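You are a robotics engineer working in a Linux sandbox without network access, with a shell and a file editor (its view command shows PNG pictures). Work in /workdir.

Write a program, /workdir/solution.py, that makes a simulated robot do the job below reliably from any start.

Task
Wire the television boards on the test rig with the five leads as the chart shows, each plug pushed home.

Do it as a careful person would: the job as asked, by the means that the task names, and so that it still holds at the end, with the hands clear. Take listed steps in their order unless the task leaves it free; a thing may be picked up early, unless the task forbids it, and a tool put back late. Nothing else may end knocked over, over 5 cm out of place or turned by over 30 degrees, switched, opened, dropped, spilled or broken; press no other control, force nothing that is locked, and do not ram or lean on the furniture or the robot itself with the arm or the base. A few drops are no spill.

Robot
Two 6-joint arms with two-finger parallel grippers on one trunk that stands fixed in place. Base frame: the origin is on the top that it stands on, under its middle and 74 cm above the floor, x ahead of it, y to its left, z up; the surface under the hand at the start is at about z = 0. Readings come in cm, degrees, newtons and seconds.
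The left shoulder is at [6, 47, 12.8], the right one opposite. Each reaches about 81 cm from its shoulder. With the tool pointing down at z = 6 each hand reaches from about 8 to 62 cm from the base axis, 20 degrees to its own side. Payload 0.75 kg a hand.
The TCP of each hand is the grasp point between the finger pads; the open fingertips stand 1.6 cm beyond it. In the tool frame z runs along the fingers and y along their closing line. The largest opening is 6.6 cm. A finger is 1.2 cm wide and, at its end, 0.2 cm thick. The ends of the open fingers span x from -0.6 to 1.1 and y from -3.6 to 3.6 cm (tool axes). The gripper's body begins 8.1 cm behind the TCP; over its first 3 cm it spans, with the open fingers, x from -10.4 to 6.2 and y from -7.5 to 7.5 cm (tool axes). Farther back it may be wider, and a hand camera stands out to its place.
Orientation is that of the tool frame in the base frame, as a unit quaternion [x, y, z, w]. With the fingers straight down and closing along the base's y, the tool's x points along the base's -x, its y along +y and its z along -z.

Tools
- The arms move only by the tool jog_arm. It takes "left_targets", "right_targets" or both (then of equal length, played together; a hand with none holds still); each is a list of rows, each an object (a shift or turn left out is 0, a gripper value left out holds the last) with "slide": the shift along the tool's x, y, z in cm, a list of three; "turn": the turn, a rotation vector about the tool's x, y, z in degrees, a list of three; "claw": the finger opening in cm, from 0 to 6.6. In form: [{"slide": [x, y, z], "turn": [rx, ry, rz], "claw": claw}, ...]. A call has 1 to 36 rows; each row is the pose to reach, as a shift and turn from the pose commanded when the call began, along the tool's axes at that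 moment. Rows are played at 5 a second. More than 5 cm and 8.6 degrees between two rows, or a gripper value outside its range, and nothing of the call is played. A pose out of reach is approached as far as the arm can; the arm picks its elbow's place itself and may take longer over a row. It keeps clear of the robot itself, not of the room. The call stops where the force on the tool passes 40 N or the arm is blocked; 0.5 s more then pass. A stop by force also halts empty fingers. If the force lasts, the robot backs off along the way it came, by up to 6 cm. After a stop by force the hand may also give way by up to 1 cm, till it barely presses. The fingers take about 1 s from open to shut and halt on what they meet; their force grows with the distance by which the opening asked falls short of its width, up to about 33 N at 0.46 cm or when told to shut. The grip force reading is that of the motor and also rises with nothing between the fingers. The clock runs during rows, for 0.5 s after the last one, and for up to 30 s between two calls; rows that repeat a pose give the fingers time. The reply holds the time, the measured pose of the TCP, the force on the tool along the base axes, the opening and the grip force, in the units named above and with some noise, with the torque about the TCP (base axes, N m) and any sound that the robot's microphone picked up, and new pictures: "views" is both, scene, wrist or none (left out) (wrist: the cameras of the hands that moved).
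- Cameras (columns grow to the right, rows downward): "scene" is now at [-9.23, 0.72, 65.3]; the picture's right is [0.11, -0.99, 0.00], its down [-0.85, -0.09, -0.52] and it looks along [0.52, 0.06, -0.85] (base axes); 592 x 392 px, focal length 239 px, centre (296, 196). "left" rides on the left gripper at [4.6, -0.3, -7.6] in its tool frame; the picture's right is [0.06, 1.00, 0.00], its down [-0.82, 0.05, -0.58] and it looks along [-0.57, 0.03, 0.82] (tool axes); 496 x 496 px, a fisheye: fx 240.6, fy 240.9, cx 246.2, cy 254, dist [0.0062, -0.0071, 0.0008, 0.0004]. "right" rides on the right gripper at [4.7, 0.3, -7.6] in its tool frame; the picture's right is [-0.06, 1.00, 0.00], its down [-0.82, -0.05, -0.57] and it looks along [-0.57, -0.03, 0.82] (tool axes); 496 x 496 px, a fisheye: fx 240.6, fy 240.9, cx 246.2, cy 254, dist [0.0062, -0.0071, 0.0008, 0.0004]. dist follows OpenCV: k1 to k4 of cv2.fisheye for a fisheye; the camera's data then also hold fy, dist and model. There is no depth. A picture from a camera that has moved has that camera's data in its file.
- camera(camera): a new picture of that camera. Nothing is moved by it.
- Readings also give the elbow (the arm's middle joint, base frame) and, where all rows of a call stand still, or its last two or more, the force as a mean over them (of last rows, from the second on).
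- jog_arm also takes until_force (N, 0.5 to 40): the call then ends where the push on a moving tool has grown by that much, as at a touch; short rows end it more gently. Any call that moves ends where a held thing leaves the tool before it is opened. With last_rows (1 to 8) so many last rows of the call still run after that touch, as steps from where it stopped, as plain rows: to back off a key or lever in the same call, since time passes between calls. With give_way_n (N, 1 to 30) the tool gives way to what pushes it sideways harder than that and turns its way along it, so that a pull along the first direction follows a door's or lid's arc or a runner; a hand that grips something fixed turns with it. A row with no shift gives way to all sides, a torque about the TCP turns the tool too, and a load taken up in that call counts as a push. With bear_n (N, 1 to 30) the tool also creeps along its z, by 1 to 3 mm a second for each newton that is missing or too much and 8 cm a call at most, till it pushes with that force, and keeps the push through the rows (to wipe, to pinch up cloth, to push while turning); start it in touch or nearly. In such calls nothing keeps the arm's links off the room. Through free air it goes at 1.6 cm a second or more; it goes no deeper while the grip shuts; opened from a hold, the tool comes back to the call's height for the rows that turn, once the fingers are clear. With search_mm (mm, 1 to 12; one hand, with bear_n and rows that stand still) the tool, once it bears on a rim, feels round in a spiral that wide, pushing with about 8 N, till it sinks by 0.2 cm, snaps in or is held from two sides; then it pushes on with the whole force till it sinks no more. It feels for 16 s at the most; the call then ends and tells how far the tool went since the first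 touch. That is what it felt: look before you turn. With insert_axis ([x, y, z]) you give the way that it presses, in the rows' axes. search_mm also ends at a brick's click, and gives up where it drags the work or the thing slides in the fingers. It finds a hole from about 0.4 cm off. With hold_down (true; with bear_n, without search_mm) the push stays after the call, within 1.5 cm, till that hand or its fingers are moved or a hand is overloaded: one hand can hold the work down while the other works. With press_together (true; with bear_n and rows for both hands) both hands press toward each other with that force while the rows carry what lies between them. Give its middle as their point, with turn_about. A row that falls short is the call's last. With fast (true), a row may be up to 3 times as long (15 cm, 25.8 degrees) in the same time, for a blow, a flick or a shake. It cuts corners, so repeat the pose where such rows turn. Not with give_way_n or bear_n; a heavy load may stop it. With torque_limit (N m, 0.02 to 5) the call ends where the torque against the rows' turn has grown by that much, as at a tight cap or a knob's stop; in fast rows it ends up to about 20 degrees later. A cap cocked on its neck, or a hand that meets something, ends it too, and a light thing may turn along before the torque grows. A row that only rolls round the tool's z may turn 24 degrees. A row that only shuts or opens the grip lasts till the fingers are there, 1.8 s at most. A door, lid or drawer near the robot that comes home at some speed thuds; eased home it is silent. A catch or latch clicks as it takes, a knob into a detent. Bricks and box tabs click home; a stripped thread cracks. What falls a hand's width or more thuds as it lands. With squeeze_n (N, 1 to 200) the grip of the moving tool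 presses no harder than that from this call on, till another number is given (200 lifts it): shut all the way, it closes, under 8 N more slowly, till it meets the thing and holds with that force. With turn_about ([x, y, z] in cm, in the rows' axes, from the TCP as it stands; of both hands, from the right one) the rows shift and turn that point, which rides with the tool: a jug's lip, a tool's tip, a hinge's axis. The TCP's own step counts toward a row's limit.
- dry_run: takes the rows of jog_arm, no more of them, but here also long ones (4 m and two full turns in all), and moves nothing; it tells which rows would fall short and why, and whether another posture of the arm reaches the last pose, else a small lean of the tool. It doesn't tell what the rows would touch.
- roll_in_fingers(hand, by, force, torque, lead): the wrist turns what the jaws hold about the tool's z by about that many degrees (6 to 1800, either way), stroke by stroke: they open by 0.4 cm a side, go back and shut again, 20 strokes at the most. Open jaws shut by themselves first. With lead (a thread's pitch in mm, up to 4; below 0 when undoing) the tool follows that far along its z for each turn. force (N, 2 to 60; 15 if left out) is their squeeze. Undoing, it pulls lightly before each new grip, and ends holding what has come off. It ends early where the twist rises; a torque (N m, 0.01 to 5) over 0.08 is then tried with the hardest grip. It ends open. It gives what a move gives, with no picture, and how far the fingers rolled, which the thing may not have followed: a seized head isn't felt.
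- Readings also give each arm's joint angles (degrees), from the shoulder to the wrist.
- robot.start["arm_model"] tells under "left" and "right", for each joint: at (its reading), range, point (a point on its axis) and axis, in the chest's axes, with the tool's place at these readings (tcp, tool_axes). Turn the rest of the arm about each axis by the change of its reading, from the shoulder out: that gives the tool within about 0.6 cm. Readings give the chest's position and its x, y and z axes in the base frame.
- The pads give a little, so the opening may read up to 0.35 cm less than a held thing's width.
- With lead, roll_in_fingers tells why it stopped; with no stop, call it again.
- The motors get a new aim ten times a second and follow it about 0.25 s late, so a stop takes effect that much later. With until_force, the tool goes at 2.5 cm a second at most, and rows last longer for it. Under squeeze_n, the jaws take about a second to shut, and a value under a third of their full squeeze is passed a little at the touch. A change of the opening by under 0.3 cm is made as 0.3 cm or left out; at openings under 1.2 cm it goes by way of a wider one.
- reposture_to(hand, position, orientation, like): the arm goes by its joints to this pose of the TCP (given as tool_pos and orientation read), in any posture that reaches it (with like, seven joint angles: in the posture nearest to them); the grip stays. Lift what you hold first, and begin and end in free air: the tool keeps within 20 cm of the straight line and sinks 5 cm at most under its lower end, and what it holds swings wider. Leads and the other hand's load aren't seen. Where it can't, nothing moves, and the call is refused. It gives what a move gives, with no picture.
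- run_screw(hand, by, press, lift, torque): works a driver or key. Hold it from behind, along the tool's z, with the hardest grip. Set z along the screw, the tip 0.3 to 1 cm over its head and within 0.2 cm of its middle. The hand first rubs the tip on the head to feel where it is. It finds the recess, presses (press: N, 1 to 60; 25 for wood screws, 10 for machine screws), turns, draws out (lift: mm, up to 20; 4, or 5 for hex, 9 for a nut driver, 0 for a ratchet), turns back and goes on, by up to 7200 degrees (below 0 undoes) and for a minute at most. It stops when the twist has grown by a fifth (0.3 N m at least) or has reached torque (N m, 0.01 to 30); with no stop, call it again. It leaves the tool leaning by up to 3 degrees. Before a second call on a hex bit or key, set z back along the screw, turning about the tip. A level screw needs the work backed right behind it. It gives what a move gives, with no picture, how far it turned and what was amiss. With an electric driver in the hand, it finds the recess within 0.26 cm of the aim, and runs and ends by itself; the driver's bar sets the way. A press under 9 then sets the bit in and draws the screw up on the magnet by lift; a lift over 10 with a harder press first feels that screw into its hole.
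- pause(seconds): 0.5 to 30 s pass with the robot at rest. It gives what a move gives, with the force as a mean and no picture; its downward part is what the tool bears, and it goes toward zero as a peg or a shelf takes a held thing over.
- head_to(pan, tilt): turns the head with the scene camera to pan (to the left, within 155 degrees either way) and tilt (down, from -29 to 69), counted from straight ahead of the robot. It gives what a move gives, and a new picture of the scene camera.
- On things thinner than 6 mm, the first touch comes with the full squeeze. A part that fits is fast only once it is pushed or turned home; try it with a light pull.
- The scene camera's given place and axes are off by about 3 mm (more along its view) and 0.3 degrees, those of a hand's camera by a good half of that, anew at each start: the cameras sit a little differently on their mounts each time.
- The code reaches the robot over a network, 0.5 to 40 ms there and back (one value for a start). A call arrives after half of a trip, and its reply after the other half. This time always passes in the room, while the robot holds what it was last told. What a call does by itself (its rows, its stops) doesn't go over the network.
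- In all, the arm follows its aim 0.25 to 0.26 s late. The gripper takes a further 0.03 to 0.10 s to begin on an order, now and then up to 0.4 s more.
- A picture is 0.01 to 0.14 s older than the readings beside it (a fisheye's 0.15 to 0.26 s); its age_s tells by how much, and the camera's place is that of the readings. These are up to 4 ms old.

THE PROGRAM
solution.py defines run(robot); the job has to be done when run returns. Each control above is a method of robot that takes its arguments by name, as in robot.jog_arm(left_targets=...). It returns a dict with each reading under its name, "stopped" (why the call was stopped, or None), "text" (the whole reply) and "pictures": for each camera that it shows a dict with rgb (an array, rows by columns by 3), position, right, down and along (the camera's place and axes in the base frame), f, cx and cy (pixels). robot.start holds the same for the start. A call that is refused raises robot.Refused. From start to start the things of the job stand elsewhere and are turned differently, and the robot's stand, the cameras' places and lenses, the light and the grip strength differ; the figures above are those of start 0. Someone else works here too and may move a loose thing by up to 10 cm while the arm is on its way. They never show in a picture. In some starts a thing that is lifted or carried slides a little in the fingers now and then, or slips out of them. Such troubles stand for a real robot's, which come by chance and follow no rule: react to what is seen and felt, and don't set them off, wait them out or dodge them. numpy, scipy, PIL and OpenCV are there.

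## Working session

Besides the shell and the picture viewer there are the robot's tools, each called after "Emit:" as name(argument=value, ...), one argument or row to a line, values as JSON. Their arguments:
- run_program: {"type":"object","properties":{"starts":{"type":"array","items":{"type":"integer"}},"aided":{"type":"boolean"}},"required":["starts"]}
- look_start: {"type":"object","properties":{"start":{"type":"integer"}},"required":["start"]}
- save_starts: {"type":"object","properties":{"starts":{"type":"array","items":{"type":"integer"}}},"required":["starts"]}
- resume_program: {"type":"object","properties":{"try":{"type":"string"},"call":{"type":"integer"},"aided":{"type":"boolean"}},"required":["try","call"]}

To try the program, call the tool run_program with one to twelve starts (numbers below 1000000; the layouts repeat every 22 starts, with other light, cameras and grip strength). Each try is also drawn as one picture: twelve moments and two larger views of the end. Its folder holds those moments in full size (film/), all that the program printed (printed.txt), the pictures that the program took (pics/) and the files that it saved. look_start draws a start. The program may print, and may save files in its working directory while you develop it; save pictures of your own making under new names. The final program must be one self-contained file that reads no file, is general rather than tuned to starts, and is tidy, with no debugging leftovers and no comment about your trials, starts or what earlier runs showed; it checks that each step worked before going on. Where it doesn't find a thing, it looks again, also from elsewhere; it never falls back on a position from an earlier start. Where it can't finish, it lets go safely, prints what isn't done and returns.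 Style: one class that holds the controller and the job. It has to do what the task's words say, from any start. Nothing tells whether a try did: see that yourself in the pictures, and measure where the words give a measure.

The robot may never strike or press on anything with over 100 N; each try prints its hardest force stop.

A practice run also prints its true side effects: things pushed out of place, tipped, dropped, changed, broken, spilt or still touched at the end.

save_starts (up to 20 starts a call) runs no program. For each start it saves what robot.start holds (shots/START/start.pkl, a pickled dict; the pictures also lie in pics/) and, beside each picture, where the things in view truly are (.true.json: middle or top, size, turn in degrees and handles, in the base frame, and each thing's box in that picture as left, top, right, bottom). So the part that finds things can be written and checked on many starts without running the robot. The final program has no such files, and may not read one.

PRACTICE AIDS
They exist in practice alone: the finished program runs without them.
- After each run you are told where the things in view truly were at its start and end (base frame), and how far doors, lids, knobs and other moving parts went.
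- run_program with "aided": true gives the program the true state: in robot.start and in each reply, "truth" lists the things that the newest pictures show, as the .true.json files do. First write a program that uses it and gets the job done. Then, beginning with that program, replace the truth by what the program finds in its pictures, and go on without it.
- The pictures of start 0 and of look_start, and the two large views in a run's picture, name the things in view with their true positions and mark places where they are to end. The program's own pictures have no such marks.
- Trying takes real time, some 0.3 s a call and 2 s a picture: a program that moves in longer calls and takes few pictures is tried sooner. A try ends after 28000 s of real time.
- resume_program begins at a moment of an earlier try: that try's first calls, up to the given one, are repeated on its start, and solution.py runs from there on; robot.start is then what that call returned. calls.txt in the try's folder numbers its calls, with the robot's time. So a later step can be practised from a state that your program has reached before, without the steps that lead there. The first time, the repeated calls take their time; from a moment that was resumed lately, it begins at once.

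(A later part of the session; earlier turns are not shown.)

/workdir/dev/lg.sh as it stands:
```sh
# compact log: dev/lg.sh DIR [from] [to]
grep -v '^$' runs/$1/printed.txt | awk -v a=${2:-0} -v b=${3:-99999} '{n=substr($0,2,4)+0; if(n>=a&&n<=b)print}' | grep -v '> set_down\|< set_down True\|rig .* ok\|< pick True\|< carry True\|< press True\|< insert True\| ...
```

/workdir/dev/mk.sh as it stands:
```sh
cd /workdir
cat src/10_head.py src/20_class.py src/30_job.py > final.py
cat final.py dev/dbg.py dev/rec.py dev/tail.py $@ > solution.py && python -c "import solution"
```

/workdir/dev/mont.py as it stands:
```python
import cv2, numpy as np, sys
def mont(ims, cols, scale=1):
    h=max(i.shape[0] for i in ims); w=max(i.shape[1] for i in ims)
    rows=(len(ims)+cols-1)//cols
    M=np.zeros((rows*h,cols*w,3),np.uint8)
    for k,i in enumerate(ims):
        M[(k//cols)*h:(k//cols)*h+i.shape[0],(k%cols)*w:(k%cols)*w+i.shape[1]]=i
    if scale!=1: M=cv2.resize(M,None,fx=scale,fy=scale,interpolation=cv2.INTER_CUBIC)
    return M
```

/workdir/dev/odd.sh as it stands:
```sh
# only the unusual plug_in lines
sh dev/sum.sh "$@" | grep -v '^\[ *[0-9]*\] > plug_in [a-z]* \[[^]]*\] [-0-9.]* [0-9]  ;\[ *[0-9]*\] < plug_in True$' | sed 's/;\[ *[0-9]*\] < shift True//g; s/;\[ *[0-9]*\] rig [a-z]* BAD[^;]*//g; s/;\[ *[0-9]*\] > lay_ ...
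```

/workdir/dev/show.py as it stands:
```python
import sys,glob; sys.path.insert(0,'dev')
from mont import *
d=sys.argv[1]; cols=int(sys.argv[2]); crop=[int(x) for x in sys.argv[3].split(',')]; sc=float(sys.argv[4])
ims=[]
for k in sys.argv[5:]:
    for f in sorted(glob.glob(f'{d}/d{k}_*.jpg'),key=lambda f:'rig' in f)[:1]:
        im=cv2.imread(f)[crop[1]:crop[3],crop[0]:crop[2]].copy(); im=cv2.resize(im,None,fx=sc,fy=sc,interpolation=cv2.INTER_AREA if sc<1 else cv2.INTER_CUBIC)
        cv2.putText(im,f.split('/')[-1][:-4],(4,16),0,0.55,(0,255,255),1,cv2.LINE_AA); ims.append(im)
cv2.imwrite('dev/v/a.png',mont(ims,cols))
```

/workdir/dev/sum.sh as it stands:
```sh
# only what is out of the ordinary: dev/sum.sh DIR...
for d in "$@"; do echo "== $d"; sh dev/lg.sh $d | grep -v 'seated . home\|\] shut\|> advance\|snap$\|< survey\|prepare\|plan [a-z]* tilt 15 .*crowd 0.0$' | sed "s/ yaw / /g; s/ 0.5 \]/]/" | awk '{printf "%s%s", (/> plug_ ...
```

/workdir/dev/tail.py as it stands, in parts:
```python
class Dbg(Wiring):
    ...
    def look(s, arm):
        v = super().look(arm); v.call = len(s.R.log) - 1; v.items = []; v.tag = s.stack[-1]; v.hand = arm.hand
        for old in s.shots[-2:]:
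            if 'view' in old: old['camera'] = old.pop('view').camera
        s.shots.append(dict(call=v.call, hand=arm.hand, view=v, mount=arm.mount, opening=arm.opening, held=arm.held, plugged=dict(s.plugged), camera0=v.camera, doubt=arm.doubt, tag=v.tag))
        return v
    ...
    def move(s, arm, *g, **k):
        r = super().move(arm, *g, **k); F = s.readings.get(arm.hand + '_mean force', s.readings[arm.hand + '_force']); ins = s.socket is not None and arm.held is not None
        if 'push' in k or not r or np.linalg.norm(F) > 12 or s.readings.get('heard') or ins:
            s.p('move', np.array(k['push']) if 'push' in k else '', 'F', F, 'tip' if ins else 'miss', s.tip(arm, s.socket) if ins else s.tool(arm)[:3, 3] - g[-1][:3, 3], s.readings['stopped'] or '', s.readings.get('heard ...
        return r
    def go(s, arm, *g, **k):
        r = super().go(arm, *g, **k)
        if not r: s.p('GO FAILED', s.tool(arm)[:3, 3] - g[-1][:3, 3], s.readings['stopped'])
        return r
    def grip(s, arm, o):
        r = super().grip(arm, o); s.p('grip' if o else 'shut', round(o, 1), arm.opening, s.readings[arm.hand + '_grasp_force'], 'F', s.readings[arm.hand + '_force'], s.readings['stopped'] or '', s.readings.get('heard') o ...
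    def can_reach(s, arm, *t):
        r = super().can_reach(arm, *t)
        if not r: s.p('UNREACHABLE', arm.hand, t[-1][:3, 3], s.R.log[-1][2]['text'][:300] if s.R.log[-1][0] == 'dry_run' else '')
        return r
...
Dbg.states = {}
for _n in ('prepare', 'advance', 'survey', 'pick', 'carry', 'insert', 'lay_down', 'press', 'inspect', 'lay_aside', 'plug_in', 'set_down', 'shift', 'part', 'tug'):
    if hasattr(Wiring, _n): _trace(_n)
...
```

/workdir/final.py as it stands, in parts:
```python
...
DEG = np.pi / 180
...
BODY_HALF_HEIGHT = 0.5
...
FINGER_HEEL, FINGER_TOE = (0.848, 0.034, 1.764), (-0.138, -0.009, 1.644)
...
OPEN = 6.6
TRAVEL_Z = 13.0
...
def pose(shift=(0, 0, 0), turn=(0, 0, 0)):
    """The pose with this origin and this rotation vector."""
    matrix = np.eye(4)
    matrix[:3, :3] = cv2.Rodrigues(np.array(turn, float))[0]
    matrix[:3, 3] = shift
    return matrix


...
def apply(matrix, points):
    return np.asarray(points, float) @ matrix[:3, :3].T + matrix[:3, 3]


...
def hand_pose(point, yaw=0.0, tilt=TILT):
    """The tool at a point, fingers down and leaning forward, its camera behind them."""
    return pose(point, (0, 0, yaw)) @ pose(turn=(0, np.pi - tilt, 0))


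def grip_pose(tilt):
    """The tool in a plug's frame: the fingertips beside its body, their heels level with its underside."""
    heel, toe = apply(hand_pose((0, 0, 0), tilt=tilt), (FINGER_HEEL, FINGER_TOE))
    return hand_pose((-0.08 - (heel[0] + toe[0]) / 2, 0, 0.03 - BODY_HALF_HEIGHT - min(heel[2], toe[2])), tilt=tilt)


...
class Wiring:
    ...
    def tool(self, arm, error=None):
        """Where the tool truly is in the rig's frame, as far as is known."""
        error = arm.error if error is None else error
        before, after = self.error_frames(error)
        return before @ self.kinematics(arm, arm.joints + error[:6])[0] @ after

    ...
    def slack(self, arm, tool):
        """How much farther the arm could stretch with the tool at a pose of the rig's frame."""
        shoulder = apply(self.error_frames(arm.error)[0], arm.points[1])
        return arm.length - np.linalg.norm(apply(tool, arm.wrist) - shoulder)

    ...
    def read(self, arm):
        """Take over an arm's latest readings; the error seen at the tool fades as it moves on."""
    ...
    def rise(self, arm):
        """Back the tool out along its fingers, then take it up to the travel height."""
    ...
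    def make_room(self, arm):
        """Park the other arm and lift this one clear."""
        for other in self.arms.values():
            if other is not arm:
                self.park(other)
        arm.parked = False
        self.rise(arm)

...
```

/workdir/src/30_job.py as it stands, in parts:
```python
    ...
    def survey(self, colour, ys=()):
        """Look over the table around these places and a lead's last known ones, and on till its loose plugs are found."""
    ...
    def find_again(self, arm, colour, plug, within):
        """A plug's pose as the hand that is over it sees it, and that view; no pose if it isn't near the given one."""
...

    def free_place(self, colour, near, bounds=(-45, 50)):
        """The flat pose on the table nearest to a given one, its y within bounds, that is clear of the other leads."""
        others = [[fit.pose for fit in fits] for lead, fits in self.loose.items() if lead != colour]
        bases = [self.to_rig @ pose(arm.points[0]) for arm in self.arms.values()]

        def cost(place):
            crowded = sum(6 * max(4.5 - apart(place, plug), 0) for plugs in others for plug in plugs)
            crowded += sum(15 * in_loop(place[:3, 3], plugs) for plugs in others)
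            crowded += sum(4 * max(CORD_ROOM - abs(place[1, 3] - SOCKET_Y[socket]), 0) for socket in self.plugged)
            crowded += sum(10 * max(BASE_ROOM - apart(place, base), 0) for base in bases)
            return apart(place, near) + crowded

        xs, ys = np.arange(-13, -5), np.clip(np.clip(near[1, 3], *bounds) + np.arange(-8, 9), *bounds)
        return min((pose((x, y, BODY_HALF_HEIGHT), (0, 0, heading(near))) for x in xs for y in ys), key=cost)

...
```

Emit:
run_program(
  starts=[198,220,242,264],
  aided=true,
)

```text
start 198: the program ran to its end; ended at 284 s after 213 calls; force stops 0; side effects: none; picture: runs/023_start198/film.png
truly, at the start (base frame, cm): red lead middle [18.8, 29.3, 0.3]; red plug middle [24.3, 36.0, 0.5], turned -60.0 degrees; red plug middle [27.3, 31.1, 0.5], turned -58.0 degrees; black lead middle [19.0, 26.0, 0.5]; black plug middle [27.7, 24.6, 0.5], turned -120.0 degrees; black plug middle [25.0, 20.1, 0.5], turned -111.0 degrees; blue lead middle [18.8, -20.1, 0.4]; blue plug middle [24.4, -12.9, 0.5], turned -56.0 degrees; blue plug middle [27.3, -18.5, 0.5], turned -56.0 degrees; yellow lead middle [15.5, -27.6, 0.4]; yellow plug middle [26.4, -25.9, 0.5], turned -111.0 degrees; yellow plug middle [21.5, -35.9, 0.5], turned -110.0 degrees; green lead middle [13.5, 5.2, 0.2]; green plug middle [25.7, 10.7, 0.5], turned -108.0 degrees; green plug middle [20.1, -6.5, 0.5], turned -108.0 degrees; wiring chart middle [55.4, 9.3, 11.5], turned -89.0 degrees
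truly, at the end (base frame, cm): red lead middle [18.8, 29.3, 0.3]; red plug middle [24.3, 36.0, 0.5], turned -60.0 degrees; red plug middle [27.3, 31.1, 0.5], turned -58.0 degrees; black lead middle [19.0, 26.0, 0.5]; black plug middle [27.7, 24.6, 0.5], turned -120.0 degrees; black plug middle [25.0, 20.1, 0.5], turned -111.0 degrees; blue lead middle [22.8, -11.2, 2.7]; blue plug middle [30.9, -8.1, 4.0], turned -90.0 degrees; blue plug middle [30.9, -14.4, 4.0], turned -90.0 degrees; yellow lead middle [22.6, -11.8, 2.6]; yellow plug middle [31.0, -2.9, 4.0], turned -90.0 degrees; yellow plug middle [30.9, -20.7, 3.9], turned -90.0 degrees; green lead middle [13.0, 7.4, 0.2]; green plug middle [25.7, 10.7, 0.5], turned -108.0 degrees; green plug middle [20.0, 2.0, 0.5], turned -75.0 degrees; wiring chart middle [55.4, 9.3, 11.5], turned -89.0 degrees
8 -0.27] at [-2.49 -5.58 10.13]
[208]  seated 5 home 33 1.0 [ 0.02 -0.02 -0.01] yaw 0.8 roll -1.6 pitch -1.3
[208]  seated 6 home 37 1.0 [ 0.01 -0.02  0.  ] yaw -0.6 roll -0.1 pitch -0.9
[208]  seated 7 home 35 1.0 [-0.   -0.04  0.02] yaw -0.0 roll 0.1 pitch -1.6
[213]  rig right ok 152 0.95 [-0.05 -0.06 -0.15] [-0.14  0.4   0.16] at [ -2.45 -23.37   9.78]
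[213]  seated 8 home 38 0.83 [-0.01 -0.04  0.01] yaw 1.3 roll 2.1 pitch -1.1
[213] PLUGGED {6: 'blue', 7: 'blue', 5: 'yellow', 8: 'yellow'}

start 220: the program ran to its end; ended at 502 s after 373 calls; force stops 0; side effects: none; picture: runs/023_start220/film.png
truly, at the start (base frame, cm): red lead middle [18.8, 29.3, 0.3]; red plug middle [24.3, 36.0, 0.5], turned -60.0 degrees; red plug middle [27.3, 31.1, 0.5], turned -58.0 degrees; black lead middle [19.0, 26.1, 0.5]; black plug middle [27.7, 24.6, 0.5], turned -120.0 degrees; black plug middle [25.0, 20.1, 0.5], turned -111.0 degrees; blue lead middle [18.9, -20.1, 0.4]; blue plug middle [24.4, -12.9, 0.5], turned -56.0 degrees; blue plug middle [27.3, -18.5, 0.5], turned -56.0 degrees; yellow lead middle [15.5, -27.6, 0.4]; yellow plug middle [26.4, -25.9, 0.5], turned -111.0 degrees; yellow plug middle [21.5, -35.8, 0.5], turned -110.0 degrees; green lead middle [13.5, 5.2, 0.2]; green plug middle [25.7, 10.7, 0.5], turned -108.0 degrees; green plug middle [20.1, -6.5, 0.5], turned -108.0 degrees; wiring chart middle [55.4, 9.3, 11.5], turned -89.0 degrees
truly, at the end (base frame, cm): red lead middle [18.8, 29.3, 0.3]; red plug middle [24.3, 36.0, 0.5], turned -60.0 degrees; red plug middle [27.3, 31.1, 0.5], turned -58.0 degrees; black lead middle [19.0, 26.1, 0.5]; black plug middle [27.7, 24.6, 0.5], turned -120.0 degrees; black plug middle [25.0, 20.1, 0.5], turned -111.0 degrees; blue lead middle [22.7, -11.6, 1.5]; blue plug middle [30.9, -8.1, 4.0], turned -90.0 degrees; blue plug middle [30.6, -16.8, 0.6], turned -96.0 degrees; yellow lead middle [21.6, -17.6, 1.6]; yellow plug middle [28.9, -18.4, 0.5], turned -130.0 degrees; yellow plug middle [30.9, -20.7, 4.0], turned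 -88.0 degrees; green lead middle [13.0, 7.4, 0.2]; green plug middle [25.7, 10.7, 0.5], turned -108.0 degrees; green plug middle [19.9, 2.0, 0.5], turned -74.0 degrees; wiring chart middle [55.4, 9.3, 11.5], turned -89.0 degrees
 [-0.07  0.17  0.46]  
[363]    < set_down False
[363]   < pick FAILED
[363]  < plug_in True
[363] > inspect [6, 8]
[368]  rig right ok 311 0.97 [-0.04  0.05  0.07] [ 0.11  0.68 -0.21] at [ -2.46 -10.93  10.18]
[368]  seated 6 home 42 0.89 [ 0.   -0.04 -0.01] yaw 1.6 roll 2.4 pitch -0.1
[373]  rig right ok 218 0.96 [-0.03 -0.03 -0.14] [-0.15  0.38  0.02] at [ -2.56 -23.4    9.96]
[373]  seated 8 home 32 0.84 [-0.01 -0.06  0.  ] yaw 3.5 roll 1.7 pitch -1.2
[373] PLUGGED {6: 'blue', 8: 'yellow'}

start 242: the program ran to its end; ended at 285 s after 214 calls; force stops 0; side effects: none; picture: runs/023_start242/film.png
truly, at the start (base frame, cm): red lead middle [18.8, 29.3, 0.3]; red plug middle [24.3, 36.0, 0.5], turned -60.0 degrees; red plug middle [27.3, 31.1, 0.5], turned -58.0 degrees; black lead middle [19.0, 26.0, 0.5]; black plug middle [27.7, 24.6, 0.5], turned -120.0 degrees; black plug middle [25.0, 20.1, 0.5], turned -111.0 degrees; blue lead middle [18.8, -20.1, 0.4]; blue plug middle [24.4, -12.9, 0.5], turned -56.0 degrees; blue plug middle [27.3, -18.5, 0.5], turned -56.0 degrees; yellow lead middle [15.5, -27.6, 0.4]; yellow plug middle [26.4, -25.9, 0.5], turned -111.0 degrees; yellow plug middle [21.5, -35.9, 0.5], turned -110.0 degrees; green lead middle [13.5, 5.2, 0.2]; green plug middle [25.7, 10.7, 0.5], turned -108.0 degrees; green plug middle [20.1, -6.5, 0.5], turned -108.0 degrees; wiring chart middle [55.4, 9.3, 11.5], turned -89.0 degrees
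truly, at the end (base frame, cm): red lead middle [18.8, 29.3, 0.3]; red plug middle [24.3, 36.0, 0.5], turned -60.0 degrees; red plug middle [27.3, 31.1, 0.5], turned -58.0 degrees; black lead middle [19.0, 26.0, 0.5]; black plug middle [27.7, 24.6, 0.5], turned -120.0 degrees; black plug middle [25.0, 20.1, 0.5], turned -111.0 degrees; blue lead middle [22.8, -11.2, 2.6]; blue plug middle [30.9, -8.1, 4.0], turned -90.0 degrees; blue plug middle [30.9, -14.4, 4.0], turned -90.0 degrees; yellow lead middle [22.6, -11.9, 2.5]; yellow plug middle [30.9, -2.9, 4.0], turned -90.0 degrees; yellow plug middle [30.9, -20.6, 3.9], turned -90.0 degrees; green lead middle [12.9, 7.4, 0.2]; green plug middle [25.7, 10.7, 0.5], turned -108.0 degrees; green plug middle [19.7, 2.1, 0.5], turned -74.0 degrees; wiring chart middle [55.4, 9.3, 11.5], turned -89.0 degrees
 -0.14] at [-2.63 -5.53 10.01]
[209]  seated 5 home 39 0.85 [ 0.01 -0.03  0.01] yaw 1.2 roll 0.6 pitch -1.8
[209]  seated 6 home 42 0.86 [ 0.01 -0.03  0.01] yaw -1.2 roll -1.6 pitch -1.3
[209]  seated 7 home 33 0.94 [ 0.01 -0.03  0.  ] yaw 0.3 roll 0.0 pitch -0.8
[214]  rig right ok 164 0.96 [-0.06 -0.09 -0.15] [-0.28  0.26  0.1 ] at [ -2.42 -23.53  10.  ]
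[214]  seated 8 home 38 0.83 [-0.03 -0.04  0.01] yaw 1.8 roll 1.6 pitch -0.3
[214] PLUGGED {6: 'blue', 7: 'blue', 5: 'yellow', 8: 'yellow'}

start 264: the program ran to its end; ended at 291 s after 216 calls; force stops 0; side effects: none; picture: runs/023_start264/film.png
truly, at the start (base frame, cm): red lead middle [18.8, 29.3, 0.3]; red plug middle [24.3, 36.0, 0.5], turned -60.0 degrees; red plug middle [27.3, 31.1, 0.5], turned -58.0 degrees; black lead middle [19.0, 26.0, 0.5]; black plug middle [27.7, 24.6, 0.5], turned -120.0 degrees; black plug middle [25.0, 20.1, 0.5], turned -111.0 degrees; blue lead middle [18.8, -20.1, 0.4]; blue plug middle [24.4, -12.9, 0.5], turned -56.0 degrees; blue plug middle [27.3, -18.5, 0.5], turned -56.0 degrees; yellow lead middle [15.5, -27.6, 0.4]; yellow plug middle [26.4, -25.9, 0.5], turned -111.0 degrees; yellow plug middle [21.5, -35.9, 0.5], turned -110.0 degrees; green lead middle [13.5, 5.2, 0.2]; green plug middle [25.7, 10.7, 0.5], turned -108.0 degrees; green plug middle [20.1, -6.5, 0.5], turned -108.0 degrees; wiring chart middle [55.4, 9.3, 11.5], turned -89.0 degrees
truly, at the end (base frame, cm): red lead middle [18.8, 29.3, 0.3]; red plug middle [24.3, 36.0, 0.5], turned -60.0 degrees; red plug middle [27.3, 31.1, 0.5], turned -58.0 degrees; black lead middle [19.0, 26.0, 0.5]; black plug middle [27.7, 24.6, 0.5], turned -120.0 degrees; black plug middle [25.0, 20.1, 0.5], turned -111.0 degrees; blue lead middle [22.8, -11.3, 2.6]; blue plug middle [30.9, -8.1, 3.9], turned -90.0 degrees; blue plug middle [30.9, -14.4, 4.0], turned -90.0 degrees; yellow lead middle [22.6, -11.9, 2.6]; yellow plug middle [30.9, -2.9, 4.0], turned -90.0 degrees; yellow plug middle [30.9, -20.6, 4.0], turned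 -90.0 degrees; green lead middle [13.0, 7.5, 0.2]; green plug middle [25.7, 10.7, 0.5], turned -108.0 degrees; green plug middle [19.9, 2.1, 0.5], turned -75.0 degrees; wiring chart middle [55.4, 9.3, 11.5], turned -89.0 degrees
 -0.2 ] at [-2.34 -5.43 10.19]
[211]  seated 5 home 31 0.94 [-0.03 -0.06  0.  ] yaw 1.2 roll 0.5 pitch 0.6
[211]  seated 6 home 41 0.82 [-0.03 -0.03 -0.02] yaw -1.7 roll -1.4 pitch 0.5
[216]  rig right ok 206 0.98 [-0.02 -0.03 -0.1 ] [-0.07  0.2   0.12] at [ -2.69 -17.12  10.02]
[216]  seated 7 home 34 0.83 [ 0.01 -0.04  0.01] yaw 1.3 roll 2.1 pitch -0.7
[216]  seated 8 home 29 0.88 [ 0.02 -0.07 -0.01] yaw -0.9 roll -0.3 pitch -1.0
[216] PLUGGED {6: 'blue', 7: 'blue', 5: 'yellow', 8: 'yellow'}
```

```bash
cd /workdir && W=900 sh dev/odd.sh 023_start198 023_start242 023_start264 | grep -v 'lay_aside green'; sh dev/lg.sh 023_start220 64 365 | grep -v 'seated . home\|snap$\|> advance\|< plug_in\|move F' | cut -c1-130
```

```text
== 023_start198

[ 75] > part blue ['[ -2.88 -19.] -14.8']  ;[ 75] > shift yellow [ -5.5 -20.84] -42.5 [ -8. -25. 0.5] -42.5  ; lay_down right yellow [ -8. -25. 0.5] -42.5    ;[ 91] < part True
[ 96] > part blue ['[ -2.21 -20.26] -18.4']  ;[ 96] < part FAILED
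[133] > plug_in yellow [ -4.95 -19.85] -47.7 5  ;[134] plan right tilt 5 slack 25.3 9.4 crowd 0.0  ;[137] again TILTED [ -5.02 -19.78 0.96] -49.4 roll 5.7 pitch -18.4  ;[140] again TILTED [ -4.98 -19.81 0.84] -49.0 roll 6.5 pitch -17.6  ;[168] < plug_in True
[173] > plug_in yellow [-11.67 -27.58] -75.6 8  ;[203] < plug_in True  ;[213] PLUGGED {6: 'blue', 7: 'blue', 5: 'yellow', 8: 'yellow'}
== 023_start242

[ 74] > part blue ['[ -2.95 -19.07] -16.3']  ;[ 74] > shift yellow [ -5.46 -20.82] -42.4 [ -8. -24.94 0.5 ] -42.4  ; lay_down right yellow [ -8. -24.94] -42.4    ;[ 90] < part True
[ 95] > part blue ['[ -2.33 -20.15] -18.3']  ;[ 95] < part FAILED
[137] > plug_in yellow [ -4.35 -19.33] -42.1 5  ;[138] plan right tilt 33 slack 22.6 13.5 crowd 0.1  ;[141] again TILTED [ -4.49 -19.12 0.91] -43.6 roll 5.6 pitch -19.3  ;[145] again TILTED [ -4.41 -19.2 0.82] -43.7 roll 5.8 pitch -19.3  ;[169] < plug_in True
[174] > plug_in yellow [-11.86 -27.58] -75.9 8  ;[204] < plug_in True  ;[214] PLUGGED {6: 'blue', 7: 'blue', 5: 'yellow', 8: 'yellow'}
== 023_start264

[ 69] > part blue ['[ -2.93 -19.13] -15.7']  ;[ 69] > shift yellow [ -5.2 -20.46] -38.5 [ -8. -25.05 0.5 ] -38.5  ;[ 79] < set_down False  ; lay_down right yellow [ -8. -25.05] -38.5    ;[ 92] < part True
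[ 97] > part blue ['[ -3.07 -20.68] -22.6']  ;[ 97] < part FAILED
[137] > plug_in yellow [ -4.36 -18.77] -35.8 5  ;[138] plan right tilt 25 slack 23.8 12.5 crowd 0.0  ;[142] again TILTED [ -4.26 -18.75 0.8 ] -39.5 roll 6.3 pitch -20.0  ;[147] again TILTED [ -4.32 -18.69 0.85] -39.7 roll 6.3 pitch -19.4  ;[173] < plug_in True
[178] > plug_in yellow [-11.73 -27.61] -75.3 8  ;[206] < plug_in True  ;[216] PLUGGED {6: 'blue', 7: 'blue', 5: 'yellow', 8: 'yellow'}
[ 70] < survey ['[ -3.08 -18.96 0.5 ] yaw -14.5']
[ 70] > part blue ['[ -3.08 -18.96 0.5 ] yaw -14.5']
[ 70] > shift yellow [ -5.11 -20.01 0.5 ] yaw -36.1 [ -8. -24.99 0.5 ] yaw -36.1
[ 71] plan right tilt 15 slack 25.5 31.1 crowd 0.0
[ 80] < set_down False
[ 86] < set_down False
[ 92] < set_down False
[ 99] shut 0.0 0.3 33.1 F [-0.4, -0.1, 1.7] at [ -5.41 -18.66 2.01]
[100] < pick FAILED
[100] < shift True
[100] < part True
[105] < survey ['[ -2.79 -18.99 0.5 ] yaw -10.2']
[105] > part blue ['[ -2.79 -18.99 0.5 ] yaw -10.2']
[105] > shift yellow [ -4.26 -20.28 0.5 ] yaw -44.4 [ -7. -25.35 0.5 ] yaw -44.4
[106] plan right tilt 15 slack 24.6 30.2 crowd 0.0
[115] < set_down False
[122] < set_down False
[122] < pick FAILED
[122] < shift True
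[122] < part True
[127] < survey ['[ -2.67 -18.71 0.5 ] yaw -11.0']
[127] > part blue ['[ -2.67 -18.71 0.5 ] yaw -11.0']
[127] < part FAILED
[127] > plug_in blue [ -2.67 -18.71 0.5 ] yaw -11.0 7
[128] plan right tilt 15 slack 25.5 20.9 crowd 0.0
[137] < set_down False
[137] < pick FAILED
[142] < survey ['[ -2.54 -18.48 0.5 ] yaw -8.2']
[142] > part blue ['[ -2.54 -18.48 0.5 ] yaw -8.2']
[142] < part FAILED
[142] > plug_in blue [ -2.54 -18.48 0.5 ] yaw -8.2 7
[143] plan right tilt 15 slack 25.5 20.9 crowd 0.0
[151] < set_down False
[151] < pick FAILED
[156] < survey ['[ -2.44 -18.28 0.5 ] yaw -6.1']
[156] > part blue ['[ -2.44 -18.28 0.5 ] yaw -6.1']
[156] < part FAILED
[156] > plug_in blue [ -2.44 -18.28 0.5 ] yaw -6.1 7
[157] plan right tilt 15 slack 25.4 20.9 crowd 0.0
[165] < set_down False
[165] < pick FAILED
[170] < survey ['[ -2.32 -18.11 0.5 ] yaw -4.6']
[170] > part blue ['[ -2.32 -18.11 0.5 ] yaw -4.6']
[170] < part FAILED
[170] > plug_in blue [ -2.32 -18.11 0.5 ] yaw -4.6 7
[171] plan right tilt 15 slack 25.3 20.9 crowd 0.0
[179] < set_down False
[179] < pick FAILED
[184] < survey ['[ -2.23 -17.94 0.5 ] yaw -2.5']
[184] > part blue ['[ -2.23 -17.94 0.5 ] yaw -2.5']
[184] < part FAILED
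[184] > plug_in blue [ -2.23 -17.94 0.5 ] yaw -2.5 7
[185] plan right tilt 15 slack 25.3 20.9 crowd 0.0
[194] < set_down False
[194] < pick FAILED
[202] < survey ['[ -3.33 -19.3 0.5 ] yaw -34.5', '[-11.51 -32.64 0.5 ] yaw -52.8']
[202] > plug_in yellow [ -3.33 -19.3 0.5 ] yaw -34.5 5
[203] plan right tilt 15 slack 24.2 10.9 crowd 0.0
[212] < set_down False
[212] < pick FAILED
[220] < survey ['[ -3.24 -19.18 0.5 ] yaw -34.1', '[-11.51 -32.65 0.5 ] yaw -52.8']
[220] > part yellow ['[ -3.24 -19.18 0.5 ] yaw -34.1', '[-11.51 -32.65 0.5 ] yaw -52.8']
[220] > shift blue [ -1.97 -17.51 0.5 ] yaw 0.1 [ -6. -13.7 0.5] yaw 0.1
[221] plan right tilt 15 slack 25.1 23.5 crowd 0.0
[230] < set_down False
[230] < pick FAILED
[230] < shift True
[230] < part True
[238] < survey ['[ -3.04 -18.95 0.5 ] yaw -34.1', '[-11.5 -32.64 0.5 ] yaw -52.4']
[238] > part yellow ['[ -3.04 -18.95 0.5 ] yaw -34.1', '[-11.5 -32.64 0.5 ] yaw -52.4']
[238] > shift blue [ -1.84 -17.29 0.5 ] yaw 0.1 [ -6. -13.48 0.5 ] yaw 0.1
[239] plan right tilt 15 slack 24.8 23.4 crowd 0.0
[247] < set_down False
[247] < pick FAILED
[247] < shift True
[247] < part True
[255] < survey ['[ -2.82 -18.63 0.5 ] yaw -30.7', '[-11.5 -32.64 0.5 ] yaw -52.4']
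[255] > part yellow ['[ -2.82 -18.63 0.5 ] yaw -30.7', '[-11.5 -32.64 0.5 ] yaw -52.4']
[255] < part FAILED
[255] > plug_in yellow [ -2.82 -18.63 0.5 ] yaw -30.7 5
[256] plan right tilt 15 slack 23.8 11.0 crowd 0.0
[264] < set_down False
[264] < pick FAILED
[272] < survey ['[ -2.68 -18.45 0.5 ] yaw -30.5', '[-11.51 -32.64 0.5 ] yaw -52.5']
[272] > part yellow ['[ -2.68 -18.45 0.5 ] yaw -30.5', '[-11.51 -32.64 0.5 ] yaw -52.5']
[272] < part FAILED
[272] > plug_in yellow [-11.51 -32.64 0.5 ] yaw -52.5 8
[273] plan right tilt 15 slack 37.7 26.0 crowd 0.0
[284] shut 0.0 1.3 33.1 F [-3.9, -1.5, 8.9] at [-11.75 -32.62 2.01]
[310] < survey ['[ -3.07 -18.12 0.5 ] yaw -40.5']
[310] > part yellow ['[ -3.07 -18.12 0.5 ] yaw -40.5']
[310] < part FAILED
[310] > plug_in yellow [ -3.07 -18.12 0.5 ] yaw -40.5 5
[311] plan right tilt 15 slack 22.6 11.0 crowd 0.02
[319] < set_down False
[319] < pick FAILED
[324] < survey ['[ -3.02 -18.08 0.5 ] yaw -43.3']
[324] > part yellow ['[ -3.02 -18.08 0.5 ] yaw -43.3']
[324] < part FAILED
[324] > plug_in yellow [ -3.02 -18.08 0.5 ] yaw -43.3 5
[325] plan right tilt 15 slack 22.3 11.0 crowd 0.06
[333] < set_down False
[333] < pick FAILED
[338] < survey ['[ -2.96 -18.03 0.5 ] yaw -42.8']
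[338] > part yellow ['[ -2.96 -18.03 0.5 ] yaw -42.8']
[338] < part FAILED
[338] > plug_in yellow [ -2.96 -18.03 0.5 ] yaw -42.8 5
[339] plan right tilt 15 slack 22.3 11.0 crowd 0.09
[348] < set_down False
[348] < pick FAILED
[353] < survey ['[ -2.94 -17.95 0.5 ] yaw -42.7']
[353] > part yellow ['[ -2.94 -17.95 0.5 ] yaw -42.7']
[353] < part FAILED
[353] > plug_in yellow [ -2.94 -17.95 0.5 ] yaw -42.7 5
[354] plan right tilt 15 slack 22.2 11.0 crowd 0.11
[363] < set_down False
[363] < pick FAILED
```

```bash
cd /workdir && ls runs/023_start220/d0[7-9]* runs/023_start220/d1[0-4]* runs/023_start220/d20* | sed 's/.*\///' | tr '\n' ' '; python dev/show.py runs/023_start220 4 240,330,760,850 0.66 073 076 082 088 094 108 111 117 130 133 205 208
```

```text
d070_survey.jpg d073_pick.jpg d077_pick.jpg d082_pick.jpg d088_pick.jpg d094_pick.jpg d105_survey.jpg d109_pick.jpg d112_pick.jpg d117_pick.jpg d127_survey.jpg d130_pick.jpg d134_pick.jpg d142_survey.jpg d145_pick.jpg d148_pick.jpg d202_survey.jpg d205_pick.jpg d209_pick.jpg 
```

View /workdir/dev/v/a.png

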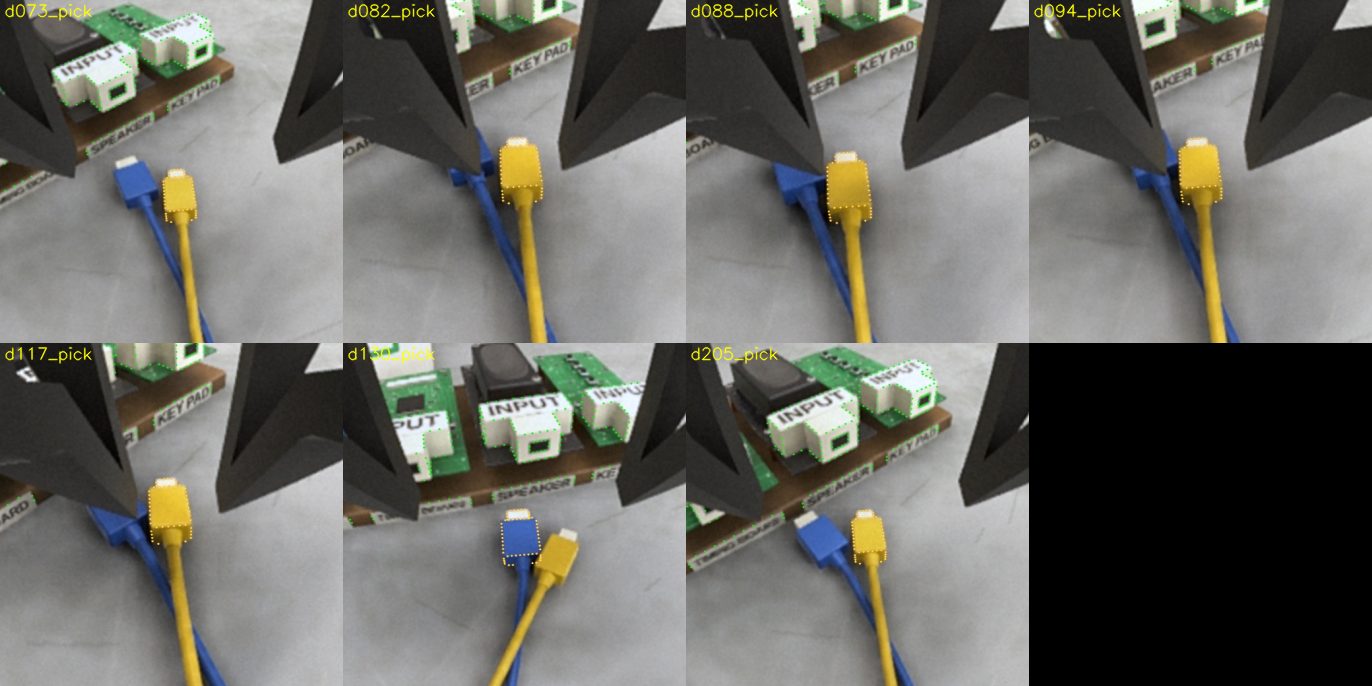

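```bash
cd /workdir && python - <<'E'
p='src/30_job.py'; s=open(p).read()
s=s.replace('''    def free_place(self, colour, near, bounds=(-45, 50)):''','''    def drag(self, colour, plug, place):
        """Slide a plug that the fingers can't straddle toward a place, with the shut fingertips pressed on its top."""
        def on(spot, height):
            return pose((*spot[:2, 3], 3 * BODY_HALF_HEIGHT + height)) @ grip_pose(20 * DEG)

        arm = max(self.arms.values(), key=lambda arm: self.slack(arm, on(plug, 0)))
        self.make_room(arm)
        above = on(plug, 0) @ pose((0, 0, -4.5))
        if not self.can_reach(arm, above, on(plug, 0), on(place, 0)):
            return
        self.go(arm, hand_pose((*above[:2, 3], TRAVEL_Z - 2)), above, within=0.3, hold=3, claw=OPEN)
        plug, _ = self.find_again(arm, colour, plug, 2.5)
        if plug is not None and self.grip(arm, 0.0) and self.go(arm, on(plug, 0.8), pace=1.2, hold=3):
            self.move(arm, on(plug, 0), pace=0.4, hold=3, push=(0, 0, -3))
            self.move(arm, on(place, 0), pace=0.6, hold=3, push=(0, 0, -3))
        self.rise(arm)

    def free_place(self, colour, near, bounds=(-45, 50)):''')
open(p,'w').write(s)
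p='dev/tail.py'; s=open(p).read()
s=s.replace("'part', 'tug'","'part', 'drag'")
open(p,'w').write(s)
E
cat > dev/x6.py <<'E'
_run = run
_mv = Dbg.move
def _move(s, arm, *g, **k):
    r = _mv(s, arm, *g, **k)
    if 'drag' in s.stack and 'push' in k: s.p('tool', s.tool(arm)[:3, 3], 'heel/toe', apply(s.tool(arm), (FINGER_HEEL, FINGER_TOE)).ravel()); s.look(arm); 
    return r
Dbg.move = _move
def _wire(s, most):
    for colour, k, d in (('blue', 1, (-4, -2)), ('green', 0, (-4, 3)), ('black', 1, (-3, -4)), ('red', 1, (-5, 0))):
        plugs = s.survey(colour)
        s.drag(colour, plugs[k], pose((*d, 0)) @ plugs[k])
        after = s.survey(colour)
        s.p('RESULT', colour, d, (after[k][:2, 3] - plugs[k][:2, 3]))
    raise SystemError
Dbg.wire = _wire
def run(robot):
    try: _run(robot)
    except SystemError: pass
E
sh dev/mk.sh dev/x6.py
```

```text
(no output)
```

Emit:
run_program(
  starts=[220,139],
  aided=true,
)

```text
start 220: the program ran to its end; ended at 99 s after 78 calls; force stops 0; side effects: none; picture: runs/024_start220/film.png
truly, at the start (base frame, cm): red lead middle [18.8, 29.3, 0.3]; red plug middle [24.3, 36.0, 0.5], turned -60.0 degrees; red plug middle [27.3, 31.1, 0.5], turned -58.0 degrees; black lead middle [19.0, 26.1, 0.5]; black plug middle [27.7, 24.6, 0.5], turned -120.0 degrees; black plug middle [25.0, 20.1, 0.5], turned -111.0 degrees; blue lead middle [18.9, -20.1, 0.4]; blue plug middle [24.4, -12.9, 0.5], turned -56.0 degrees; blue plug middle [27.3, -18.5, 0.5], turned -56.0 degrees; yellow lead middle [15.5, -27.6, 0.4]; yellow plug middle [26.4, -25.9, 0.5], turned -111.0 degrees; yellow plug middle [21.5, -35.8, 0.5], turned -110.0 degrees; green lead middle [13.5, 5.2, 0.2]; green plug middle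 [25.7, 10.7, 0.5], turned -108.0 degrees; green plug middle [20.1, -6.5, 0.5], turned -108.0 degrees; wiring chart middle [55.4, 9.3, 11.5], turned -89.0 degrees
truly, at the end (base frame, cm): red lead middle [18.7, 29.2, 0.3]; red plug middle [24.3, 36.0, 0.5], turned -60.0 degrees; red plug middle [27.2, 31.1, 0.5], turned -57.0 degrees; black lead middle [19.0, 26.0, 0.5]; black plug middle [27.6, 24.6, 0.5], turned -120.0 degrees; black plug middle [25.0, 20.0, 0.5], turned -113.0 degrees; blue lead middle [18.8, -20.1, 0.4]; blue plug middle [24.4, -12.9, 0.5], turned -56.0 degrees; blue plug middle [27.3, -18.5, 0.5], turned -56.0 degrees; yellow lead middle [15.5, -27.6, 0.4]; yellow plug middle [26.3, -25.9, 0.5], turned -111.0 degrees; yellow plug middle [21.5, -35.8, 0.5], turned -110.0 degrees; green lead middle [11.9, 5.6, 0.2]; green plug middle [22.6, 13.0, 0.5], turned -104.0 degrees; green plug middle [20.1, -6.5, 0.5], turned -108.0 degrees; wiring chart middle [55.4, 9.3, 11.5], turned -89.0 degrees
7] at [-5.99 34.15 17.99]
[ 78]  spot black 1.48 48 1.0 [-4.35 25.19  0.51] yaw -31.3 roll -3.7 pitch -1.7
[ 78]  spot black 1.43 43 0.9 [-6.98 20.44  0.48] yaw -23.3 roll 0.8 pitch -0.3
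[ 78]  spot red 1.59 46 0.92 [-7.78 36.3   0.54] yaw 30.1 roll 0.4 pitch 1.8
[ 78]  spot red 1.58 49 0.89 [-4.76 31.26  0.47] yaw 34.8 roll -3.7 pitch 1.1
[ 78] < survey ['[-7.77 36.3   0.5 ] yaw 30.1 roll 0.0 pitch 0.0', '[-4.77 31.26  0.5 ] yaw 34.8 roll 0.0 pitch 0.0']
[ 78] RESULT red (-5, 0) [-0.03 -0.07]

start 139: the program ran to its end; ended at 97 s after 77 calls; force stops 0; side effects: none; picture: runs/024_start139/film.png
truly, at the start (base frame, cm): red lead middle [27.3, 35.8, 0.3]; red plug middle [36.0, 34.2, 0.5], turned -121.0 degrees; red plug middle [32.6, 28.7, 0.5], turned -121.0 degrees; black lead middle [22.7, 18.7, 0.3]; black plug middle [30.6, 22.8, 0.5], turned -84.0 degrees; black plug middle [31.2, 16.3, 0.5], turned -84.0 degrees; blue lead middle [20.5, -13.9, 0.4]; blue plug middle [25.9, -6.9, 0.5], turned -60.0 degrees; blue plug middle [29.3, -12.6, 0.5], turned -60.0 degrees; yellow lead middle [17.2, -28.1, 0.3]; yellow plug middle [22.6, -18.8, 0.5], turned -63.0 degrees; yellow plug middle [27.8, -29.0, 0.5], turned -63.0 degrees; green lead middle [20.0, -1.2, 0.2]; green plug middle [26.0, 10.8, 0.5], turned -69.0 degrees; green plug middle [32.5, -6.0, 0.5], turned -69.0 degrees; wiring chart middle [59.9, -16.4, 11.5], turned -92.0 degrees
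truly, at the end (base frame, cm): red lead middle [27.1, 35.9, 0.3]; red plug middle [36.0, 34.2, 0.5], turned -121.0 degrees; red plug middle [32.0, 28.5, 0.5], turned -124.0 degrees; black lead middle [22.7, 18.6, 0.3]; black plug middle [30.6, 22.8, 0.5], turned -84.0 degrees; black plug middle [31.2, 15.9, 0.5], turned -86.0 degrees; blue lead middle [19.7, -13.9, 0.4]; blue plug middle [25.9, -6.9, 0.5], turned -59.0 degrees; blue plug middle [28.1, -13.3, 0.5], turned -61.0 degrees; yellow lead middle [17.2, -28.1, 0.3]; yellow plug middle [22.6, -18.8, 0.5], turned -63.0 degrees; yellow plug middle [27.8, -29.0, 0.5], turned -63.0 degrees; green lead middle [19.8, -1.1, 0.2]; green plug middle [25.1, 11.6, 0.5], turned -63.0 degrees; green plug middle [32.5, -6.0, 0.5], turned -69.0 degrees; wiring chart middle [59.9, -16.4, 11.5], turned -92.0 degrees
19] at [-5.93 37.43 17.95]
[ 77]  spot black 1.45 45 0.82 [-6.55 28.18  0.52] yaw 6.7 roll 1.8 pitch 1.1
[ 77]  spot black 1.41 47 0.85 [-5.91 21.29  0.51] yaw 5.4 roll -0.0 pitch 1.3
[ 77]  spot red 1.58 44 1.0 [-1.08 39.99  0.46] yaw -30.9 roll 0.9 pitch -0.1
[ 77]  spot red 1.57 44 1.0 [-5.01 34.21  0.49] yaw -33.4 roll -1.8 pitch 0.2
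[ 77] < survey ['[-1.09 39.98  0.5 ] yaw -30.9 roll 0.0 pitch 0.0', '[-5.02 34.21  0.5 ] yaw -33.4 roll 0.0 pitch 0.0']
[ 77] RESULT red (-5, 0) [-0.59 -0.1 ]
```

```bash
cd /workdir && for d in 024_start220 024_start139; do grep -v '^$' runs/$d/printed.txt | grep 'move\|tool\|RESULT\|again' | sed 's/  */ /g' | cut -c1-140; done
```

```text
[ 13] again ok [ -4.58 -18.51 0.32] yaw 33.7 roll 0.0 pitch -0.0
[ 18] move [ 0 0 -3] F [-1.43, -0.58, 7.26] miss [-0.02 -0.13 -0.07] 
[ 18] tool [ -4.93 -18.64 2.91] heel/toe [ -5.12 -18.61 0.96 -4.24 -18.65 1.41]
[ 20] move [ 0 0 -3] F [1.2, 2.9, -1.84] miss [-0.02 0.01 -0.16] 
[ 20] tool [ -9.04 -20.45 2.82] heel/toe [ -9.25 -20.43 0.87 -8.36 -20.47 1.32]
[ 26] RESULT blue (-4, -2) [-0.03 -0.02]
[ 33] again ok [-6.25 11.1 0.46] yaw -17.8 roll 0.7 pitch -0.5
[ 36] move [ 0 0 -3] F [-2.67, 2.08, 9.86] miss [-0.04 -0.04 0.12] 
[ 36] tool [-6.62 11.06 3.1 ] heel/toe [-6.82 11.11 1.15 -5.93 11.06 1.6 ]
[ 38] move [ 0 0 -3] F [1.0, -3.71, 0.06] miss [-0.08 -0.1 -0.21] 
[ 38] tool [-10.75 14.02 2.76] heel/toe [-10.94 14.06 0.82 -10.05 14.01 1.27]
[ 44] RESULT green (-4, 3) [-3.04 2.36]
[ 50] again ok [-6.9 20.57 0.44] yaw -20.7 roll 0.4 pitch -1.1
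[ 53] move [ 0 0 -3] F [-1.58, 2.64, 12.07] miss [0.08 0.04 0.06] 
[ 53] tool [-7.15 20.61 3.04] heel/toe [-7.33 20.66 1.09 -6.45 20.61 1.55]
[ 55] move [ 0 0 -3] F [-0.24, 2.61, 0.38] miss [-0.01 0.03 -0.24] 
[ 55] tool [-10.35 16.61 2.74] heel/toe [-10.54 16.66 0.79 -9.66 16.61 1.24]
[ 61] RESULT black (-3, -4) [ 0.08 -0.1 ]
[ 67] again ok [-4.64 31.29 0.38] yaw 32.7 roll 1.6 pitch 1.0
[ 70] move [ 0 0 -3] F [-2.46, 0.3, 8.37] miss [-0.04 0.08 0.02] 
[ 70] tool [-5.01 31.37 3. ] heel/toe [-5.2 31.41 1.05 -4.31 31.37 1.5 ]
[ 72] move [ 0 0 -3] F [1.37, -2.16, -1.2] miss [ 0.03 0.08 -0.11] 
[ 72] tool [-10.04 31.42 2.87] heel/toe [-10.24 31.46 0.92 -9.35 31.41 1.37]
[ 78] RESULT red (-5, 0) [-0.03 -0.07]
[ 13] again ok [-7.47 -7.44 0.34] yaw 29.7 roll 0.2 pitch 0.2
[ 16] move [ 0 0 -3] F [-1.87, -1.89, 9.03] miss [ 0.01 -0.1 0.06] 
[ 16] tool [-7.79 -7.54 3.04] heel/toe [-7.98 -7.51 1.09 -7.09 -7.55 1.54]
[ 18] move [ 0 0 -3] F [1.15, 3.21, -1.26] miss [-0. -0.13 -0.26] 
[ 18] tool [-11.92 -9.64 2.72] heel/toe [-12.12 -9.61 0.77 -11.24 -9.65 1.22]
[ 24] RESULT blue (-4, -2) [-1.24 -0.68]
[ 31] again ok [-10.86 16.04 0.59] yaw 20.5 roll -0.8 pitch 0.6
[ 34] move [ 0 0 -3] F [-1.9, 3.72, 15.17] miss [ 0.12 -0.04 0.4 ] 
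[ 34] tool [-11.08 15.99 3.38] heel/toe [-11.25 16.02 1.43 -10.37 15.98 1.89]
[ 36] move [ 0 0 -3] F [0.54, -3.01, -1.47] miss [ 0.01 0.15 -0.31] 
[ 36] tool [-15.38 19.24 2.67] heel/toe [-15.56 19.28 0.72 -14.68 19.24 1.18]
[ 42] RESULT green (-4, 3) [-0.89 0.79]
[ 48] again ok [-5.76 21.62 0.45] yaw 5.9 roll 0.2 pitch -0.6
[ 52] move [ 0 0 -3] F [-1.54, 0.99, 7.26] miss [-0.13 0.16 0.09] 
[ 52] tool [-6.22 21.77 3.07] heel/toe [-6.41 21.81 1.12 -5.53 21.76 1.57]
[ 54] move [ 0 0 -3] F [-0.93, 2.37, -0.05] miss [-0.06 0.16 -0.11] 
[ 54] tool [-9.21 17.8 2.87] heel/toe [-9.41 17.84 0.92 -8.52 17.79 1.37]
[ 60] RESULT black (-3, -4) [-0.06 -0.35]
[ 66] again ok [-4.43 34.37 0.43] yaw -31.1 roll 0.1 pitch -0.3
[ 69] move [ 0 0 -3] F [-1.91, 0.49, 7.34] miss [-0.03 0.06 0.12] 
[ 69] tool [-4.78 34.43 3.1 ] heel/toe [-4.98 34.47 1.15 -4.09 34.42 1.6 ]
[ 71] move [ 0 0 -3] F [2.13, -2.12, -1.43] miss [ 0.02 -0.01 -0.12] 
[ 71] tool [-9.73 34.3 2.86] heel/toe [-9.93 34.34 0.91 -9.05 34.29 1.36]
[ 77] RESULT red (-5, 0) [-0.59 -0.1 ]
```

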